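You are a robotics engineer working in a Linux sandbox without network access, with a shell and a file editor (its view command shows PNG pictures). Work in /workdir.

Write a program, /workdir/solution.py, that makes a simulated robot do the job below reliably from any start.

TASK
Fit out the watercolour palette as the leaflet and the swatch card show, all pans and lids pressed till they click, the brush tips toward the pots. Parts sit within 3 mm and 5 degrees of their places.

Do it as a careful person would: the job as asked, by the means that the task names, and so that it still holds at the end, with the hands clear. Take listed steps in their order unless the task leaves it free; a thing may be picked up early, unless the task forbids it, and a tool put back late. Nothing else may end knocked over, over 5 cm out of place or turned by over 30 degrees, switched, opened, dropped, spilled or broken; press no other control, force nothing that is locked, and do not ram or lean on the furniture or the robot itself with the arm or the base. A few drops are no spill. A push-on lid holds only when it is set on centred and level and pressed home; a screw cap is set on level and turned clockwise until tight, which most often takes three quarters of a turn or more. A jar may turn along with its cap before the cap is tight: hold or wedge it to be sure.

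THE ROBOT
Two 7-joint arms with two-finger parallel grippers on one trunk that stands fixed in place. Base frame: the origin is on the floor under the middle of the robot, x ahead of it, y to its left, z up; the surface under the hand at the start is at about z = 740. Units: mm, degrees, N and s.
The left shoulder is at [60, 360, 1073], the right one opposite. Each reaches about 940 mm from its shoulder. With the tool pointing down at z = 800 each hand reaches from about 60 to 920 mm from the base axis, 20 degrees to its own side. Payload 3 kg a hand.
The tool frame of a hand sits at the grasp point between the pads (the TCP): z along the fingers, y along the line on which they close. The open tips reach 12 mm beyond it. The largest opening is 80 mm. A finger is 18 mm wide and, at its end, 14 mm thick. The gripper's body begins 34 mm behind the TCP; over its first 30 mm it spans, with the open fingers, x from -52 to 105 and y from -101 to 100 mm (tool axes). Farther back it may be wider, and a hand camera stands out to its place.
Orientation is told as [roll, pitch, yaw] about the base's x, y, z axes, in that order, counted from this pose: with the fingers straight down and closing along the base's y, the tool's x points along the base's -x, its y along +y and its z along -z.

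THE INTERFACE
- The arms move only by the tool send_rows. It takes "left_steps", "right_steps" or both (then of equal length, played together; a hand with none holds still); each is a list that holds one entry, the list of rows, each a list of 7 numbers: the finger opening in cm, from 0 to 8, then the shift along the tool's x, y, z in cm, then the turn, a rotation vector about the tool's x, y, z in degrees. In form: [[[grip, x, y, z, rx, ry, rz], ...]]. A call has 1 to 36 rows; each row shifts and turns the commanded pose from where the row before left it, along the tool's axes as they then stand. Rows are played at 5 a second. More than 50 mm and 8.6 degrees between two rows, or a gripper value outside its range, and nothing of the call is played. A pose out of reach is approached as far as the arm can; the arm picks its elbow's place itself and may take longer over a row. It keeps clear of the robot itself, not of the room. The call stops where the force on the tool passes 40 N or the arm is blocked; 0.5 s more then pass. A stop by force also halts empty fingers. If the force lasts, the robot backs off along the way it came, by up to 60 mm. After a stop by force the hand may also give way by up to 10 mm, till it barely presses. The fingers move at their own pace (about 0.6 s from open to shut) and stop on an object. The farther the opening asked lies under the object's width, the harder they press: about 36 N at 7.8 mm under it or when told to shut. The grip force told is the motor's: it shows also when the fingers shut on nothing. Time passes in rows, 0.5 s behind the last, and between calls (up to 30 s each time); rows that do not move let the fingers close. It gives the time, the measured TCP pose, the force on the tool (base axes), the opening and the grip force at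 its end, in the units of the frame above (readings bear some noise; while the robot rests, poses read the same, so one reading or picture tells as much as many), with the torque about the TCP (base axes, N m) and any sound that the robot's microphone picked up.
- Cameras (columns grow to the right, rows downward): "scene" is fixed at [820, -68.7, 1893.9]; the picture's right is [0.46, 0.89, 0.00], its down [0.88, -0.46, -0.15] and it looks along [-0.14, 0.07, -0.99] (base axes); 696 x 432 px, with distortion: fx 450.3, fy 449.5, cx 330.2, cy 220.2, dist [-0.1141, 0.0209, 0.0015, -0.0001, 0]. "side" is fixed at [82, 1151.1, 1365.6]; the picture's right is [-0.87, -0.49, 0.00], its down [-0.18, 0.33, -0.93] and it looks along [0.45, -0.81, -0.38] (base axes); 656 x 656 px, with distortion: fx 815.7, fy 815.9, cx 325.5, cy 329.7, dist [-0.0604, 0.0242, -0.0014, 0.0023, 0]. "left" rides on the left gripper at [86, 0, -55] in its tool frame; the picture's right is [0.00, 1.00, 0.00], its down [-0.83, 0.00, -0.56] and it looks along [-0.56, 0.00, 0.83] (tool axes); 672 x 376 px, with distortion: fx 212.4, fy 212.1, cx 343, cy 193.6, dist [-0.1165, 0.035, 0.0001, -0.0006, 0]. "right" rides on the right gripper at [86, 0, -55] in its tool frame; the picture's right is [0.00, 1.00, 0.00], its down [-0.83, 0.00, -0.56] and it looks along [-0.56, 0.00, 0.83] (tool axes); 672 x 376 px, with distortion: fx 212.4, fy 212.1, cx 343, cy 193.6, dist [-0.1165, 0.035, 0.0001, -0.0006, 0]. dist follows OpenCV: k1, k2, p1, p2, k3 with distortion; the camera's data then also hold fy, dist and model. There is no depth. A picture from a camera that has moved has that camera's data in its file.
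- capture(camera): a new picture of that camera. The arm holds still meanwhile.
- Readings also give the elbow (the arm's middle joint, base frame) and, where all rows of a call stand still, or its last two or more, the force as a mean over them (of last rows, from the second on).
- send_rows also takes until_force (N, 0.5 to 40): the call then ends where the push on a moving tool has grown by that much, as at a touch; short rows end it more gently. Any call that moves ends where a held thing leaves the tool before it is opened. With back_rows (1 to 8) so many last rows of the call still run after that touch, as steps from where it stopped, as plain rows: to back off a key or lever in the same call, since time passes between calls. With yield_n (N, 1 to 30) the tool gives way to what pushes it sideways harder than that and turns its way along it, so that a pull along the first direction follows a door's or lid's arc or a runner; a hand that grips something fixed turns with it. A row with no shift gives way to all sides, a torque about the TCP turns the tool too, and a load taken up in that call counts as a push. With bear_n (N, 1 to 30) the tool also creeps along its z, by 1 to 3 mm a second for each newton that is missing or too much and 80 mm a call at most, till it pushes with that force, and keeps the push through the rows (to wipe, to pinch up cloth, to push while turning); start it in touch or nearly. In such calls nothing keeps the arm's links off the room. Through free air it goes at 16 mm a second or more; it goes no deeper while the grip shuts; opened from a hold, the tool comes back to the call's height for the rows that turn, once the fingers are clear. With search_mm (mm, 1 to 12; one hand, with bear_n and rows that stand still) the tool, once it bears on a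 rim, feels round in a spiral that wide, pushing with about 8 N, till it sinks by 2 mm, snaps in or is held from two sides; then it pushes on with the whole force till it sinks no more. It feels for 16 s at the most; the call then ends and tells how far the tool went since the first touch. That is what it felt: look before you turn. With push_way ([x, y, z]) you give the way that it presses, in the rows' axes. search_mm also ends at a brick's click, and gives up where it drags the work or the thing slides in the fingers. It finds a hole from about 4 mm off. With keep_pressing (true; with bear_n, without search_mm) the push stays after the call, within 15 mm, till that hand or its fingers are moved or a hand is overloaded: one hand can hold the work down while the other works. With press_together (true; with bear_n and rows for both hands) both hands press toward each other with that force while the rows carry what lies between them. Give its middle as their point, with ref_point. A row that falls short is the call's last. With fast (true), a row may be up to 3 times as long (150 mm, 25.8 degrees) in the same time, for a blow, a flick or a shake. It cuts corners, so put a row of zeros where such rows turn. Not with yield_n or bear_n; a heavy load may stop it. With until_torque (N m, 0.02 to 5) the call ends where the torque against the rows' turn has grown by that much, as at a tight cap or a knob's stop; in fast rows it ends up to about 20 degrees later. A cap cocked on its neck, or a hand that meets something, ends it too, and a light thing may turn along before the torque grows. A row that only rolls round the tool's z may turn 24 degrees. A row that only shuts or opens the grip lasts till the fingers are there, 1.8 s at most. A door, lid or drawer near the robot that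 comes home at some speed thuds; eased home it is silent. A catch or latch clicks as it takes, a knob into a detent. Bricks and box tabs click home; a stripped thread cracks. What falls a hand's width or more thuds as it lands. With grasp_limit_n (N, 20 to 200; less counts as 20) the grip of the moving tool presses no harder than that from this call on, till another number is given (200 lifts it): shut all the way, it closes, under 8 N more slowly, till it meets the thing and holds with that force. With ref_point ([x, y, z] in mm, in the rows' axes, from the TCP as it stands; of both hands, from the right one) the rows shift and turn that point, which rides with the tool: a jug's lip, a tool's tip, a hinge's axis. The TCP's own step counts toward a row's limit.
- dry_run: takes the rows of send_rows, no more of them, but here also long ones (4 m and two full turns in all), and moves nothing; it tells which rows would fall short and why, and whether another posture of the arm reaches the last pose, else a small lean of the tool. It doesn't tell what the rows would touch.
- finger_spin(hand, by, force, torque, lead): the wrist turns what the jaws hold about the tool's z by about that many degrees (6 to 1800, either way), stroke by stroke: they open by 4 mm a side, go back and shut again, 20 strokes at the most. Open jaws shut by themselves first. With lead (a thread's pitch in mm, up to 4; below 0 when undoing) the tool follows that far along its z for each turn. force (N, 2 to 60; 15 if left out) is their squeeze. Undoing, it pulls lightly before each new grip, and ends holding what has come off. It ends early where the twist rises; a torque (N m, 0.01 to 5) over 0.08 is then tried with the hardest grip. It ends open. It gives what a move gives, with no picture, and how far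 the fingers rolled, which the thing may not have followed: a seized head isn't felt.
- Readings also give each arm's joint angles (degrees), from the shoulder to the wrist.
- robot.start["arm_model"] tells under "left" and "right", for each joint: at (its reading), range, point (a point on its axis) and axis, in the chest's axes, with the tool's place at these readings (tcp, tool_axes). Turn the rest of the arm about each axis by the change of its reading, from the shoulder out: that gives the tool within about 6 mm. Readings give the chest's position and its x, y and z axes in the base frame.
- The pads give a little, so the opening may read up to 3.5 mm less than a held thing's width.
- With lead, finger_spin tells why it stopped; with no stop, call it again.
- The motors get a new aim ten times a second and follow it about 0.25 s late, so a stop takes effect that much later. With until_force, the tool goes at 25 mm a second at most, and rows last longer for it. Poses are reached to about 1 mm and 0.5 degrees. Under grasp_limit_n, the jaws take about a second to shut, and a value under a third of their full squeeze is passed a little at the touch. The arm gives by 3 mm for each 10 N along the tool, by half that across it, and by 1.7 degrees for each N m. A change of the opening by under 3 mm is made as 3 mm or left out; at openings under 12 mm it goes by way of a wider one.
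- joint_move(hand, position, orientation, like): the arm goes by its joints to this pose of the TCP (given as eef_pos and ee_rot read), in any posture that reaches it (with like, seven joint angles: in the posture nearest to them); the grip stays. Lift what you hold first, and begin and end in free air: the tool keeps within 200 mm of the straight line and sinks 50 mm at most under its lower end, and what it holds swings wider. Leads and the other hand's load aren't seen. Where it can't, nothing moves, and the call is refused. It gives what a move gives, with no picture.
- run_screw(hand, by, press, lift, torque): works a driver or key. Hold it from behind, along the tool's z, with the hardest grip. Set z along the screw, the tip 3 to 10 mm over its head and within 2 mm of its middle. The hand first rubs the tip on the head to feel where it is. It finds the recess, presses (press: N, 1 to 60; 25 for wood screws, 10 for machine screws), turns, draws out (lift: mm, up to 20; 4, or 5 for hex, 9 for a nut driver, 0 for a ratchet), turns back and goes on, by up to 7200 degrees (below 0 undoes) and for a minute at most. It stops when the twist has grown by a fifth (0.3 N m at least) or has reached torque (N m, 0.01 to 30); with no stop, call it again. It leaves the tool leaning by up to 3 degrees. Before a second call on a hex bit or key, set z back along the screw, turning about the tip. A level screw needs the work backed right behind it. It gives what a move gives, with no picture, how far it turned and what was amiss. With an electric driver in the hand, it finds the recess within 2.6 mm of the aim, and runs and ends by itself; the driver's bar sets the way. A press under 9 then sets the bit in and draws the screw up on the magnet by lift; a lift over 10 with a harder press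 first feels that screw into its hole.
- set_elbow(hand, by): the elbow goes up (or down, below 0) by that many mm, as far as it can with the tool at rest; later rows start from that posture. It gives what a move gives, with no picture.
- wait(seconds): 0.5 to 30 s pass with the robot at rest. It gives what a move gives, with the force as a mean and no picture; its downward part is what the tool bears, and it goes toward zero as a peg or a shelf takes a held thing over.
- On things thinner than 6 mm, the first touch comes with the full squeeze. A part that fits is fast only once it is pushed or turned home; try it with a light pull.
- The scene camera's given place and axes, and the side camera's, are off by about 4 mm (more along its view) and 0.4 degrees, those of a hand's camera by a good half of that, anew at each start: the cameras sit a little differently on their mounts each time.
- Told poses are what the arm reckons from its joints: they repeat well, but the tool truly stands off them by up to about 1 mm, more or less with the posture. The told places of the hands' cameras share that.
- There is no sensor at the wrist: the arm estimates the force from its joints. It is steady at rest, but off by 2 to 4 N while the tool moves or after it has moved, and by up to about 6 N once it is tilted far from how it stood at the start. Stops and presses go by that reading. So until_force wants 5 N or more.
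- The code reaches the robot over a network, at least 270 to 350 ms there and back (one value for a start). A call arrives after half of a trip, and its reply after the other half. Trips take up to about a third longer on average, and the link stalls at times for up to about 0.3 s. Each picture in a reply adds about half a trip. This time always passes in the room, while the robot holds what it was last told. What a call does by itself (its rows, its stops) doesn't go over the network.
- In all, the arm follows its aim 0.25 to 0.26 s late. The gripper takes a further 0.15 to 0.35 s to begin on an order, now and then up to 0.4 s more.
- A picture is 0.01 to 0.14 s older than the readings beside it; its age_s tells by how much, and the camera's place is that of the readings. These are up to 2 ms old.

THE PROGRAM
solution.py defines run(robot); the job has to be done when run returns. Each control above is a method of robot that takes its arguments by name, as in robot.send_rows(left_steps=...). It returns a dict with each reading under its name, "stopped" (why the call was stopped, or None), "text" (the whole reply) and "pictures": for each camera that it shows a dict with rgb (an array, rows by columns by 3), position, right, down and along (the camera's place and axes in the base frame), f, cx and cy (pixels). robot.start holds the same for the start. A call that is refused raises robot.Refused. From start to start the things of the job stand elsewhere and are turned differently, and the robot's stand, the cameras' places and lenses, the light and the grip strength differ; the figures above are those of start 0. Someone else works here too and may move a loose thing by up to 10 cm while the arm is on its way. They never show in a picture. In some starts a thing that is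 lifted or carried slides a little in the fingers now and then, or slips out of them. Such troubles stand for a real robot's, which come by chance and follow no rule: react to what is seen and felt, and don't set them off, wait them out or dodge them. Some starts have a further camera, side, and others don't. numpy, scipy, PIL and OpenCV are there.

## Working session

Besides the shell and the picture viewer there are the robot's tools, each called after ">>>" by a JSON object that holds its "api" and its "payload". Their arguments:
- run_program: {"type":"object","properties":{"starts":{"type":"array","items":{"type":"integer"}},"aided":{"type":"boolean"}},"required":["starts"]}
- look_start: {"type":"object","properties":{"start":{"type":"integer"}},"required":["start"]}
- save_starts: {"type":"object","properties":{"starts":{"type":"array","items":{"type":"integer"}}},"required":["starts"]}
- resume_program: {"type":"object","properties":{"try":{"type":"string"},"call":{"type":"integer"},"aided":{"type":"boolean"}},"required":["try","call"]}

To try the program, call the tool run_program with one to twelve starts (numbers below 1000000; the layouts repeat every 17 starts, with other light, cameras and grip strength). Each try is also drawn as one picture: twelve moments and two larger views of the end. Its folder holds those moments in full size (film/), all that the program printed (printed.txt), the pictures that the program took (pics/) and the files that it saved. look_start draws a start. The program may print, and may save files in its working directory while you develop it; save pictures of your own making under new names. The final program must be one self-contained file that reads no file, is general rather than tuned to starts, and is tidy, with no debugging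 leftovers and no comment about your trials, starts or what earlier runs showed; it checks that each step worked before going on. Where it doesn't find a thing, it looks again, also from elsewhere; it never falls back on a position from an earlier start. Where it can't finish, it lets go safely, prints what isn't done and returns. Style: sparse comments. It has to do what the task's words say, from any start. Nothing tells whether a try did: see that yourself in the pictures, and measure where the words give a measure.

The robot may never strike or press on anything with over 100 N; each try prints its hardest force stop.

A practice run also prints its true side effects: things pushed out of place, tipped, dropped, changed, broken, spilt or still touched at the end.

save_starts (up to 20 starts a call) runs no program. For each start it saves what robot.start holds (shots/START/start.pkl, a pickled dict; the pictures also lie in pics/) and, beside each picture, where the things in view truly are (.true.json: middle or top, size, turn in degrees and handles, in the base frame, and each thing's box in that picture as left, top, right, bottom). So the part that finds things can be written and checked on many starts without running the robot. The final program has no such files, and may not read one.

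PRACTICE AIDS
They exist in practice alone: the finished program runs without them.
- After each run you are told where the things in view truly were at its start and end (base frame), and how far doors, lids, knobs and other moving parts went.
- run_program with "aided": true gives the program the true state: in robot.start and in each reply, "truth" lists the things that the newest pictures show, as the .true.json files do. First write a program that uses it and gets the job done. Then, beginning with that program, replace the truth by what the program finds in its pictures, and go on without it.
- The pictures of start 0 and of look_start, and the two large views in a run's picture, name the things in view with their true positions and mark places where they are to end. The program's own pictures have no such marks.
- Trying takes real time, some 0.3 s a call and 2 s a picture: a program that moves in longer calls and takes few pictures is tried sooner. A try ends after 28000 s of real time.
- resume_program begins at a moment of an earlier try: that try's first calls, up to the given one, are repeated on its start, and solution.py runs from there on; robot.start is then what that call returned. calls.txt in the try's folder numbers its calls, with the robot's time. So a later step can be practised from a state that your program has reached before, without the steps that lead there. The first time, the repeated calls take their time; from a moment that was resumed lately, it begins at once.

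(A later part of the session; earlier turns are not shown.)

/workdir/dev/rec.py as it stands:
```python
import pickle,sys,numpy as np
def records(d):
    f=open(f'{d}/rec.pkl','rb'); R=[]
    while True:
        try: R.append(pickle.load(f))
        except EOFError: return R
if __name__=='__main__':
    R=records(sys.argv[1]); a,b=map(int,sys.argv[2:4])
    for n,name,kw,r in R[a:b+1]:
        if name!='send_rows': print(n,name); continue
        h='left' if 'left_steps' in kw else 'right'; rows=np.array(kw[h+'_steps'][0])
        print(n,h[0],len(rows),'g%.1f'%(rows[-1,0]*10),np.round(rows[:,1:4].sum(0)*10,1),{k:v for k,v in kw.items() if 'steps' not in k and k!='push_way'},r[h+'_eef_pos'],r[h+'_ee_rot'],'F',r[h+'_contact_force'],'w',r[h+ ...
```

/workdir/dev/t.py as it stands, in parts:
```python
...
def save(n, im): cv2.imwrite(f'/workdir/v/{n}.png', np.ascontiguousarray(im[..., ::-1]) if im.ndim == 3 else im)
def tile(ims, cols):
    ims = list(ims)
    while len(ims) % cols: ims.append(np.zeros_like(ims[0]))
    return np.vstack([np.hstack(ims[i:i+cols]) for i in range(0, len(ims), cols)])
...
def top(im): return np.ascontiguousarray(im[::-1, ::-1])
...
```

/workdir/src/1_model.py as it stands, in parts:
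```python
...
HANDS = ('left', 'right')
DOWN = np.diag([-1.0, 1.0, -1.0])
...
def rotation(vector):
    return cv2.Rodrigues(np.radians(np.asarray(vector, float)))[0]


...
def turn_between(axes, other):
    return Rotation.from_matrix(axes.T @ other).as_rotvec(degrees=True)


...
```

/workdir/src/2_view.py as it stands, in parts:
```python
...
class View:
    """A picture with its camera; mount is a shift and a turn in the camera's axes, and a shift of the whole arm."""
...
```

```bash
cd /workdir; cat > /tmp/a.py <<'E'
exec(open('/workdir/dev/t.py').read())
from rec import records
R=records('runs/010_start0')
def told(r,h): return np.array(r[h+'_eef_pos']),Rotation.from_euler('xyz',r[h+'_ee_rot'],degrees=True).as_matrix()@DOWN
cmd={h:told(R[0][3],h) for h in HANDS}
off={h:(np.array(R[0][3]['pictures'][h]['position'])-cmd[h][0])@cmd[h][1] for h in HANDS}
for n,name,kw,r in R[1:113]:
    if name=='capture':
        c=kw['camera']
        if c in HANDS:
            p,A=told(last,c); print('        pic',np.array(r['pictures'][c]['position'])-p-A@off[c])
        continue
    h='left' if 'left_steps' in kw else 'right'; rows=np.array(kw[h+'_steps'][0]); p,A=cmd[h]; p0=p
    for row in rows: p=p+A@row[1:4]*10; A=A@rotation(row[4:])
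    cmd[h]=p,A; q,B=told(r,h); last=r
    print(n,h[0],len(rows),'d',np.round(p-p0),'e',q-p,turn_between(A,B),'bear' if 'bear_n' in kw else '',r['clock'],r[h+'_joint angles'] if n>98 or n in(41,42) else '')
    if n in(66,83,99): cmd[h]=q,B
print(R[342][3]['text'])
print(R[340][3]['right_joint angles'],R[326][3]['clock'],R[327][3]['text'])
E
python /tmp/a.py
```

```text
1 r 9 d [ -91. -328.  -30.] e [ 0.   0.2 -0.3] [-0.  -0.1 -0. ]  2.5 
2 l 6 d [-119. -131. -129.] e [-0.9 -0.1  0. ] [-0.07  0.   -0.1 ]  4.6 
        pic [0.43 0.16 0.06]
4 l 5 d [150.  -0.   0.] e [-0.38 -0.18 -0.9 ] [-0.09  0.1  -0.12]  6.9 
        pic [-0.    0.26  0.14]
6 l 7 d [  0. 260.   0.] e [-0.55 -0.02 -0.2 ] [-0.    0.02 -0.14]  9.7 
        pic [ 0.13 -0.03  0.26]
8 l 5 d [-150.    0.   -0.] e [-0.29 -0.25  0.11] [-0.1  -0.08 -0.15]  12.0 
        pic [-0.04  0.36 -0.22]
10 l 5 d [-80. 130.  30.] e [-0.62 -0.39  0.26] [-0.16  0.1  -0.16]  14.3 
11 r 10 d [ 80. 390. -30.] e [-0.19  0.24 -0.03] [-0.05  0.08  0.19]  17.2 
        pic [ 0.18 -0.64 -0.13]
13 r 5 d [150.   0.  -0.] e [ 0.77 -0.42 -0.43] [-0.14  0.1   0.14]  19.5 
        pic [-0.32 -0.43  0.27]
15 r 7 d [   0. -260.    0.] e [ 0.43 -0.5  -0.5 ] [-0.06  0.02  0.15]  22.2 
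        pic [ 0.01 -0.12 -0.01]
17 r 5 d [-150.   -0.    0.] e [-0.05 -0.46 -0.81] [-0.07  0.02  0.17]  24.5 
        pic [ 0.31 -0.32  0.19]
19 r 5 d [ -80. -130.   30.] e [-0.27  0.17  0.06] [ 0.08 -0.18  0.11]  26.8 
21 l 13 d [ 218. -497.  -80.] e [ 0.22 -0.68 -0.65] [ 0.03 -0.03 -0.01]  36.8 
        pic [-0.57  0.15 -0.51]
23 l 18 d [-29. -63.   0.] e [ 0.46 -0.64 -0.63] [-0.17 -0.04 -0.06]  41.8 
        pic [ 1.14 -0.58 -0.2 ]
25 l 12 d [-38.  32.  -0.] e [-0.01 -0.65 -1.13] [ 0.36 -0.06 -0.04]  45.6 
        pic [ 0.96 -1.36  0.29]
27 l 23 d [-151.  528.   80.] e [-2.11 -1.37  1.21] [-0.3  -0.2  -0.28]  51.6 
28 r 13 d [218. 495. -81.] e [ 0.93 -0.51  0.45] [-0.11 -0.02  0.  ]  55.8 
        pic [-0.29  0.14 -0.02]
30 r 18 d [-30.  63.  -0.] e [ 0.33 -0.04  0.68] [-0.07  0.09  0.29]  61.5 
        pic [ 1.02  0.4  -0.53]
32 r 12 d [-38. -32.  -0.] e [-0.02 -0.54 -0.29] [ 0.12  0.13 -0.06]  65.3 
        pic [-0.26  1.52 -0.03]
34 r 12 d [ 239. -431.   39.] e [-0.32 -0.77 -0.35] [ 0.05 -0.11  0.29]  69.7 
        pic [0.51 1.08 0.19]
36 r 6 d [-17. 216.   0.] e [-0.11  0.03 -0.06] [0.07 0.01 0.04]  72.5 
        pic [ 0.29  0.43 -0.12]
38 r 6 d [-13. 208.  -0.] e [ 0.46 -0.44 -0.01] [0.06 0.05 0.02]  75.2 
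        pic [0.07 1.23 0.28]
40 r 21 d [-360. -517.   42.] e [-0.39  0.42  0.08] [ 0.07 -0.07  0.18]  80.9 
41 l 17 d [ 373. -350.  -41.] e [-0.75 -0.05 -0.99] [0.2  0.24 0.09]  85.2 [1.3, 45.1, 23.9, 80.5, -42.9, 60.5, -79.0]
        pic [ 1.18 -0.2   0.28]
43 l 6 d [ 17. 215.  -0.] e [-1.71  0.35  0.21] [ 0.02  0.07 -0.37]  87.8 
        pic [ 1.77 -0.58  0.1 ]
45 l 11 d [-298. -314.  -41.] e [-0.14 -1.36 -1.56] [-0.17  0.09 -0.18]  112.5 
46 l 3 d [ -0.  -0. -46.] e [-0.5  -0.82 -1.37] [-0.1   0.09 -0.09]  113.9 
        pic [0.93 0.23 0.09]
48 l 14 d [ 0. 68. -0.] e [ 0.22 -0.51 -0.47] [-0.12 -0.25 -0.42]  118.1 
        pic [-0.6  -0.68 -0.3 ]
50 l 10 d [-92. 381. 129.] e [-2.35 -1.61  0.92] [-0.1   0.07 -0.47]  121.5 
51 r 4 d [  24.   90. -108.] e [-0.87  0.46 -0.04] [-0.01 -0.07  0.27]  123.1 
        pic [-0.21 -0.45  0.15]
53 r 3 d [  1.  -0. -69.] e [-0.61 -0.13  0.13] [-0.01 -0.07  0.06]  125.0 
54 r 3 d [  0.   0. -17.] e [-0.7   0.31 -0.38] [-0.01 -0.07  0.05]  126.7 
        pic [-0.09 -0.1   0.05]
56 r 3 d [0. 0. 0.] e [-0.7   0.31 -0.28] [-0.01 -0.07  0.05]  129.0 
57 r 3 d [ 0.  0. 46.] e [-0.86  0.4  -0.49] [-0.01 -0.07  0.05]  130.5 
58 r 18 d [216. 546.   1.] e [0.44 0.06 1.43] [-0.03 -0.01 -0.05]  134.9 
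        pic [ 0.71  0.41 -0.05]
60 r 3 d [ -0.  -0. -29.] e [ 0.55 -0.03  0.84] [-0.05 -0.01 -0.14]  136.9 
        pic [0.51 0.81 0.25]
62 r 2 d [ 0. -0. -1.] e [0.31 0.35 1.25] [-0.07 -0.01 -0.19]  138.7 
63 r 8 d [0. 0. 0.] e [ 0.71  0.35 -4.95] [ 0.23 -0.21 -0.19] bear 141.1 
64 r 8 d [0. 0. 0.] e [ 0.41  0.15 -6.05] [ 0.63 -0.11 -0.38] bear 143.5 
65 r 3 d [0. 0. 0.] e [ 0.41  0.15 -6.15] [ 0.63 -0.11 -0.48]  145.6 
66 r 3 d [ 0.  0. 29.] e [ -3.01  -2.61 -22.07] [0.33 0.39 0.01]  147.0 
67 r 2 d [ 0.  0. 17.] e [ 0.4   0.5  -0.09] [0. 0. 0.]  148.2 
68 r 3 d [ 3.  4. 55.] e [0.81 0.9  1.16] [-0.1  0.2 -0.1]  149.7 
        pic [ 0.56  0.72 -0.15]
70 r 3 d [ -1.   1. -69.] e [0.35 0.47 0.2 ] [-0.12  0.14 -0.15]  151.6 
71 r 3 d [ -0.  -0. -16.] e [ 0.36  0.4  -0.01] [-0.14  0.16 -0.17]  153.2 
        pic [0.51 0.51 0.2 ]
73 r 3 d [0. 0. 0.] e [0.56 0.5  0.29] [-0.04  0.16 -0.17]  155.5 
74 r 3 d [-0. -0. 35.] e [-0.1   0.75  0.68] [-0.14  0.16 -0.17]  157.0 
75 r 2 d [ 1. -1.  1.] e [0.27 0.47 0.7 ] [-0.07  0.2  -0.1 ]  158.2 
        pic [0.8  0.81 0.3 ]
77 r 3 d [ -1.   0. -29.] e [0.41 0.54 0.3 ] [-0.08  0.22 -0.  ]  160.1 
        pic [0.85 0.41 0.2 ]
79 r 2 d [-0. -0. -1.] e [0.54 0.91 0.49] [-0.08  0.24 -0.45]  161.9 
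80 r 8 d [0. 0. 0.] e [ 0.34  1.31 -4.81] [ 0.03  0.74 -0.46] bear 164.3 
81 r 8 d [0. 0. 0.] e [ 0.34  1.41 -5.61] [ 0.33  0.34 -0.36] bear 166.7 
82 r 3 d [0. 0. 0.] e [ 0.34  1.31 -5.71] [ 0.32  0.24 -0.36]  169.3 
83 r 3 d [ 0. -0. 30.] e [ -2.53  -0.81 -21.19] [-0.17  1.14 -0.35]  170.7 
84 r 2 d [ 0.  0. 16.] e [-0.4   0.   -0.16] [ 0. -0.  0.]  172.1 
85 r 3 d [ 3.  2. 55.] e [-0.02 -0.37  0.09] [-0.  -0.1 -0.1]  173.6 
        pic [0.5 0.8 0. ]
87 r 3 d [ -1.  -0. -69.] e [-0.14  0.35 -0.38] [ 0.   -0.12 -0.17]  175.4 
88 r 3 d [  0.  -0. -16.] e [ 0.25 -0.16  0.24] [-0.   -0.14 -0.2 ]  177.1 
        pic [ 0.55  0.7  -0.1 ]
90 r 3 d [0. 0. 0.] e [ 0.45 -0.16  0.34] [ 0.   -0.14 -0.1 ]  179.4 
91 r 3 d [-0.  0. 35.] e [-0.05  0.3  -0.46] [-0.   -0.14 -0.2 ]  180.8 
92 r 2 d [ 1. -1.  1.] e [-0.28  0.08 -0.03] [-0.   -0.18 -0.08]  182.1 
        pic [0.9 0.6 0. ]
94 r 3 d [ -1.  -0. -29.] e [-0.35 -0.16 -0.2 ] [-0.   -0.2   0.17]  184.0 
        pic [0.7 0.6 0.2]
96 r 2 d [ 0. -0. -1.] e [-0.84 -0.2  -0.23] [-0.   -0.22  0.09]  185.7 
97 r 8 d [0. 0. 0.] e [-0.34  1.3  -6.03] [ 0.2   0.88 -0.01] bear 188.1 
98 r 3 d [0. 0. 0.] e [-0.34  1.3  -6.03] [ 0.3   0.98 -0.02]  190.8 
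99 r 3 d [ 0. -0. 29.] e [ -0.85   1.15 -10.74] [ 0.1   1.38 -0.11]  192.2 [25.3, 60.4, 21.5, 69.1, -24.3, 55.8, -39.6]
100 r 2 d [0. 0. 2.] e [-0.1   0.19 -0.25] [0. 0. 0.]  193.9 [25.3, 60.2, 21.6, 69.2, -24.3, 55.8, -39.6]
101 r 8 d [-190.   94.   44.] e [-1.11 -0.46  0.45] [ 0.2   0.07 -0.1 ]  196.3 [27.4, 47.9, 34.5, 91.5, -32.9, 51.2, -70.6]
        pic [0.39 0.75 0.25]
103 r 3 d [ -1.   1. -68.] e [-0.9  -1.27  0.48] [-0.02  0.   -0.2 ]  198.2 [30.0, 54.9, 30.9, 89.1, -35.6, 46.5, -68.7]
104 r 3 d [  0.   0. -16.] e [-0.89 -0.77 -0.07] [-0.08  0.02 -0.25]  199.9 [30.8, 56.8, 30.0, 88.0, -36.2, 45.5, -68.5]
        pic [0.11 1.09 0.5 ]
106 r 2 d [ 0. -0.  1.] e [-1.12 -0.6  -0.3 ] [-0.14  0.04 -0.11]  201.6 [30.7, 56.7, 30.1, 88.1, -36.1, 45.6, -68.5]
107 r 3 d [0. 0. 0.] e [-1.12 -0.6  -0.3 ] [-0.14  0.04 -0.11]  203.4 [30.7, 56.7, 30.1, 88.1, -36.1, 45.6, -68.5]
108 r 3 d [-0. -0. 45.] e [-1.28 -0.99  0.39] [-0.14  0.04 -0.11]  204.9 [29.0, 51.6, 32.3, 90.4, -34.1, 48.5, -69.4]
109 r 8 d [ 191. -122.    1.] e [-0.   -0.49 -0.46] [-0.05 -0.06 -0.38]  207.3 [22.1, 55.4, 21.2, 77.4, -22.2, 51.1, -41.8]
        pic [0.45 0.6  0.05]
111 r 3 d [ -0.   0. -29.] e [-0.66 -0.24 -0.48] [-0.05 -0.1  -0.27]  209.2 [22.7, 58.4, 20.4, 76.2, -22.8, 49.2, -41.7]
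        pic [ 0.85  0.4  -0.05]
clock: 552.3
left_eef_pos: [400.0, 518.6, 949.6]
left_ee_rot: [-0.2, 0.3, -0.1]
left_contact_force: [0.3, -0.8, -0.6]
left_wrist_torque: [0.26, 0.01, 0.1]
left_width: 39.8
left_finger_force: 0.0
left_joint angles: [-28.5, -18.4, 3.7, 158.5, 1.9, 40.2, -26.5]
left_elbow: [44.1, 344.9, 1398.8]
right_eef_pos: [739.9, -18.1, 907.7]
right_ee_rot: [0.0, 19.6, -28.7]
right_contact_force: [2.3, -1.6, -1.8]
right_wrist_torque: [0.32, 0.09, -0.14]
right_width: 80.0
right_finger_force: 0.0
right_joint angles: [18.2, 68.2, 12.8, 33.7, 3.7, 90.6, 52.7]
right_elbow: [361.1, -241.8, 1116.0]
right hand out of reach, approached as far as the arm can: row 5 (row 5: the arm is stretched; short by 2.0 mm and 6.0 degrees)
right joints allow a turn about the tool's z of: [70.0, -270.0]
chest position: [0.1, 0.1, 1073.1]
chest axes: [[1.0, 0.0, 0.0], [0.0, 1.0, 0.0], [0.0, 0.0, 1.0]]
[14.8, 53.1, 10.8, 62.6, 12.0, 68.1, 77.0] 518.5 clock: 523.2
left_eef_pos: [633.1, 32.7, 770.6]
left_ee_rot: [-0.7, 0.6, -87.8]
left_contact_force: [-0.4, 0.2, 2.0]
left_mean force: [-1.61, -0.26, 8.85]
left_wrist_torque: [0.11, -0.12, 0.0]
left_width: 28.8
left_finger_force: 35.9
left_joint angles: [7.9, 48.4, 24.0, 97.7, -28.0, 40.9, -41.3]
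left_elbow: [339.0, 288.1, 1226.0]
right_eef_pos: [398.7, -517.8, 951.6]
right_ee_rot: [-0.2, -0.1, -0.1]
right_contact_force: [2.2, 0.6, -2.3]
right_mean force: [2.68, 1.03, -1.95]
right_wrist_torque: [-0.2, 0.21, -0.11]
right_width: 36.8
right_finger_force: 0.0
right_joint angles: [-19.6, -19.2, -5.7, 159.0, -3.2, 40.1, -22.5]
right_elbow: [32.0, -358.7, 1398.0]
left joints allow a turn about the tool's z of: [180.0, -200.0]
the left tool went since the first touch: [0.2, 0.1, -0.9]
chest position: [0.1, 0.1, 1073.1]
chest axes: [[1.0, 0.0, 0.0], [0.0, 1.0, 0.0], [0.0, 0.0, 1.0]]
stopped in row 8 (left hand): it sank and bears again, or is held from two sides; the commanded pose is now the measured one
```

```bash
cd /workdir; cat >> dev/t.py <<'E'
from rec import records
def told_of(r,h): return np.array(r[h+'_eef_pos']),Rotation.from_euler('xyz',r[h+'_ee_rot'],degrees=True).as_matrix()@DOWN
def rundir2(k): return glob.glob(f'/workdir/runs/{k:03d}_start*')[0] if isinstance(k,int) else k
def picture_of(d,R,n,cam=None):
    cam=cam or R[n][2]['camera']; p=dict(R[n][3]['pictures'][cam])
    p['rgb']=cv2.imread(f'{d}/pics/{n:03d}_{cam}.png')[...,::-1].copy(); return p
def last_reading(R,n):
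    while R[n][1] not in('send_rows','start'): n-=1
    return R[n][3]
def view_of(d,R,n,mount=np.zeros(9),wider=0):
    h=R[n][2]['camera']; r=last_reading(R,n); p,A=told_of(r,h)
    return View(picture_of(d,R,n),mount,h,(p+mount[6:],A),r[h+'_width']+wider)
E
cat > /tmp/a.py <<'E'
exec(open('/workdir/dev/t.py').read())
for n in range(17):
    s=pickle.load(open(f'shots/{n}/start.pkl','rb'))
    print(n,*[ (np.array(s['pictures'][h]['position'])-told_of(s,h)[0])@told_of(s,h)[1] for h in HANDS], *[np.array(s['pictures'][h]['along'])@told_of(s,h)[1] for h in HANDS])
d=rundir2(10); R=records(d)
v=view_of(d,R,337); im=v.rgb.copy(); im[v.free==0]//=3
v2=view_of(d,R,324); im2=v2.rgb.copy(); im2[v2.free==0]//=3
v3=view_of(d,R,317); v4=view_of(d,R,61)
save('a',tile([top(cv2.resize(i,None,fx=1.4,fy=1.4)) for i in (im,im2,v3.rgb,v4.rgb)],2))
E
python /tmp/a.py
```

```text
0 [ 85.4   -0.85 -54.7 ] [ 85.81   0.7  -54.35] [-0.56  0.    0.83] [-0.56  0.    0.83]
1 [ 85.3    0.5  -54.45] [ 86.1  -0.1 -54.5] [-0.56  0.    0.83] [-0.56  0.    0.83]
2 [ 86.    0.8 -54.6] [ 85.4  -0.3 -54.7] [-0.56 -0.    0.83] [-0.56 -0.    0.83]
3 [ 85.7    0.7  -54.55] [ 86.    -0.4  -54.55] [-0.56  0.    0.83] [-0.56  0.    0.83]
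4 [ 85.     0.5  -54.45] [ 86.3   -0.35 -54.5 ] [-0.56  0.    0.83] [-0.56 -0.    0.83]
5 [ 85.6   -0.3  -54.65] [ 85.4   0.2 -54.6] [-0.56 -0.    0.83] [-0.56  0.    0.83]
6 [ 85.8  -0.9 -54.3] [ 85.3    0.35 -54.2 ] [-0.56  0.    0.83] [-0.56  0.    0.83]
7 [ 86.    -0.15 -54.6 ] [ 85.09  -0.3  -54.35] [-0.56 -0.    0.83] [-0.56 -0.    0.83]
8 [ 84.9   0.1 -54.5] [ 86.1    0.05 -54.55] [-0.56  0.    0.83] [-0.56  0.    0.83]
9 [ 85.1   -0.3  -54.55] [ 85.9    0.85 -54.55] [-0.56 -0.    0.83] [-0.56 -0.    0.83]
10 [ 84.9  -0.2 -54.7] [ 86.1    0.05 -54.5 ] [-0.56  0.    0.83] [-0.56  0.    0.83]
11 [ 85.4    1.05 -54.7 ] [ 85.98  -0.65 -54.35] [-0.56  0.    0.83] [-0.56  0.    0.83]
12 [ 85.6   0.7 -54.7] [ 85.8  -0.2 -54.3] [-0.56  0.    0.83] [-0.56  0.    0.83]
13 [ 85.79  -0.95 -54.35] [ 85.3   0.9 -54.5] [-0.56 -0.    0.83] [-0.56 -0.    0.83]
14 [ 84.79   0.6  -54.55] [ 86.4   0.  -54.7] [-0.56  0.    0.83] [-0.56  0.    0.83]
15 [ 85.8   0.6 -54.6] [ 85.6   -0.5  -54.45] [-0.56  0.    0.83] [-0.56  0.    0.83]
16 [ 85.2   -0.95 -54.7 ] [ 85.7    0.65 -54.5 ] [-0.56  0.    0.83] [-0.56  0.    0.83][ WARN:0@0.539] global loadsave.cpp:275 findDecoder imread_('/workdir/runs/010_start0/pics/337_right.png'): can't open/read file: check file path/integrity
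Traceback (most recent call last):
  File "/tmp/a.py", line 6, in <module>
    v=view_of(d,R,337); im=v.rgb.copy(); im[v.free==0]//=3
  File "<string>", line 94, in view_of
  File "<string>", line 88, in picture_of
TypeError: 'NoneType' object is not subscriptable
```

```bash
cd /workdir; ls runs/010_start0/pics | grep png | tr '\n' ' '; ls runs/010_start0
```

```text
000_left.png 000_right.png 000_scene.png 000_side.png 003_left.png 006_left.png 008_left.png 011_left.png 015_right.png 017_right.png 020_right.png 022_right.png 024_scene.png 027_left.png 029_left.png 032_left.png 036_right.png 039_right.png 041_right.png 044_right.png 046_right.png 049_right.png 053_left.png 056_left.png 060_left.png 062_left.png 066_right.png 070_right.png 075_right.png 077_right.png 086_right.png 090_right.png 094_right.png 097_right.png 106_right.png 109_right.png 114_right.png 116_right.png 124_right.png 127_right.png 133_right.png 135_right.png 144_right.png 148_right.png 152_right.png 154_right.png 163_right.png 166_right.png 172_right.png 174_right.png 183_right.png 186_right.png 190_right.png 193_right.png 201_right.png 205_right.png 209_right.png 211_right.png 220_right.png 223_right.png 228_right.png 230_right.png 239_right.png 242_right.png 248_right.png 250_right.png 259_right.png 262_right.png 267_right.png 269_right.png 278_right.png 281_right.png 285_right.png 287_right.png 296_right.png 299_right.png 303_right.png 305_right.png 314_right.png 317_right.png 322_right.png 324_right.png 333_right.png 336_right.png 341_right.png 343_right.png 353_left.png 356_left.png 362_left.png 364_left.png 378_right.png 382_right.png calls.txt
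film
film.png
log.txt
pics
printed.txt
rec.pkl
solution.py
```

```bash
cd /workdir; python - <<'E'
s=open('dev/t.py').read()
s=s.replace("""    p['rgb']=cv2.imread(f'{d}/pics/{n:03d}_{cam}.png')[...,::-1].copy(); return p""","""    fs=sorted(f for f in glob.glob(f'{d}/pics/*.png') if '/000_' not in f); k=sum(r[1]=='capture' for r in R[:n])
    if 'resumed' in R[0][2]: k+=len(fs)-sum(r[1]=='capture' for r in R)
    p['rgb']=cv2.imread(fs[k] if n else f'{d}/pics/000_{cam}.png')[...,::-1].copy(); return p""")
open('dev/t.py','w').write(s)
E
sed -i '2,4d' /tmp/a.py; python /tmp/a.py; sed -n 1,30p runs/010_start0/calls.txt | tr '\n' ';'
```

```text
1 2.5 s send_rows;2 4.6 s send_rows;3 4.9 s capture;4 6.9 s send_rows;5 7.2 s capture;6 9.7 s send_rows;7 10.1 s capture;8 12.0 s send_rows;9 12.3 s capture;10 14.3 s send_rows;11 17.2 s send_rows;12 17.5 s capture;13 19.5 s send_rows;14 19.8 s capture;15 22.2 s send_rows;16 22.5 s capture;17 24.5 s send_rows;18 24.8 s capture;19 26.8 s send_rows;20 27.1 s capture;21 36.8 s send_rows;22 37.1 s capture;23 41.8 s send_rows;24 42.1 s capture;25 45.6 s send_rows;26 45.9 s capture;27 51.6 s send_rows;28 55.8 s send_rows;29 56.1 s capture;30 61.5 s send_rows;
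```

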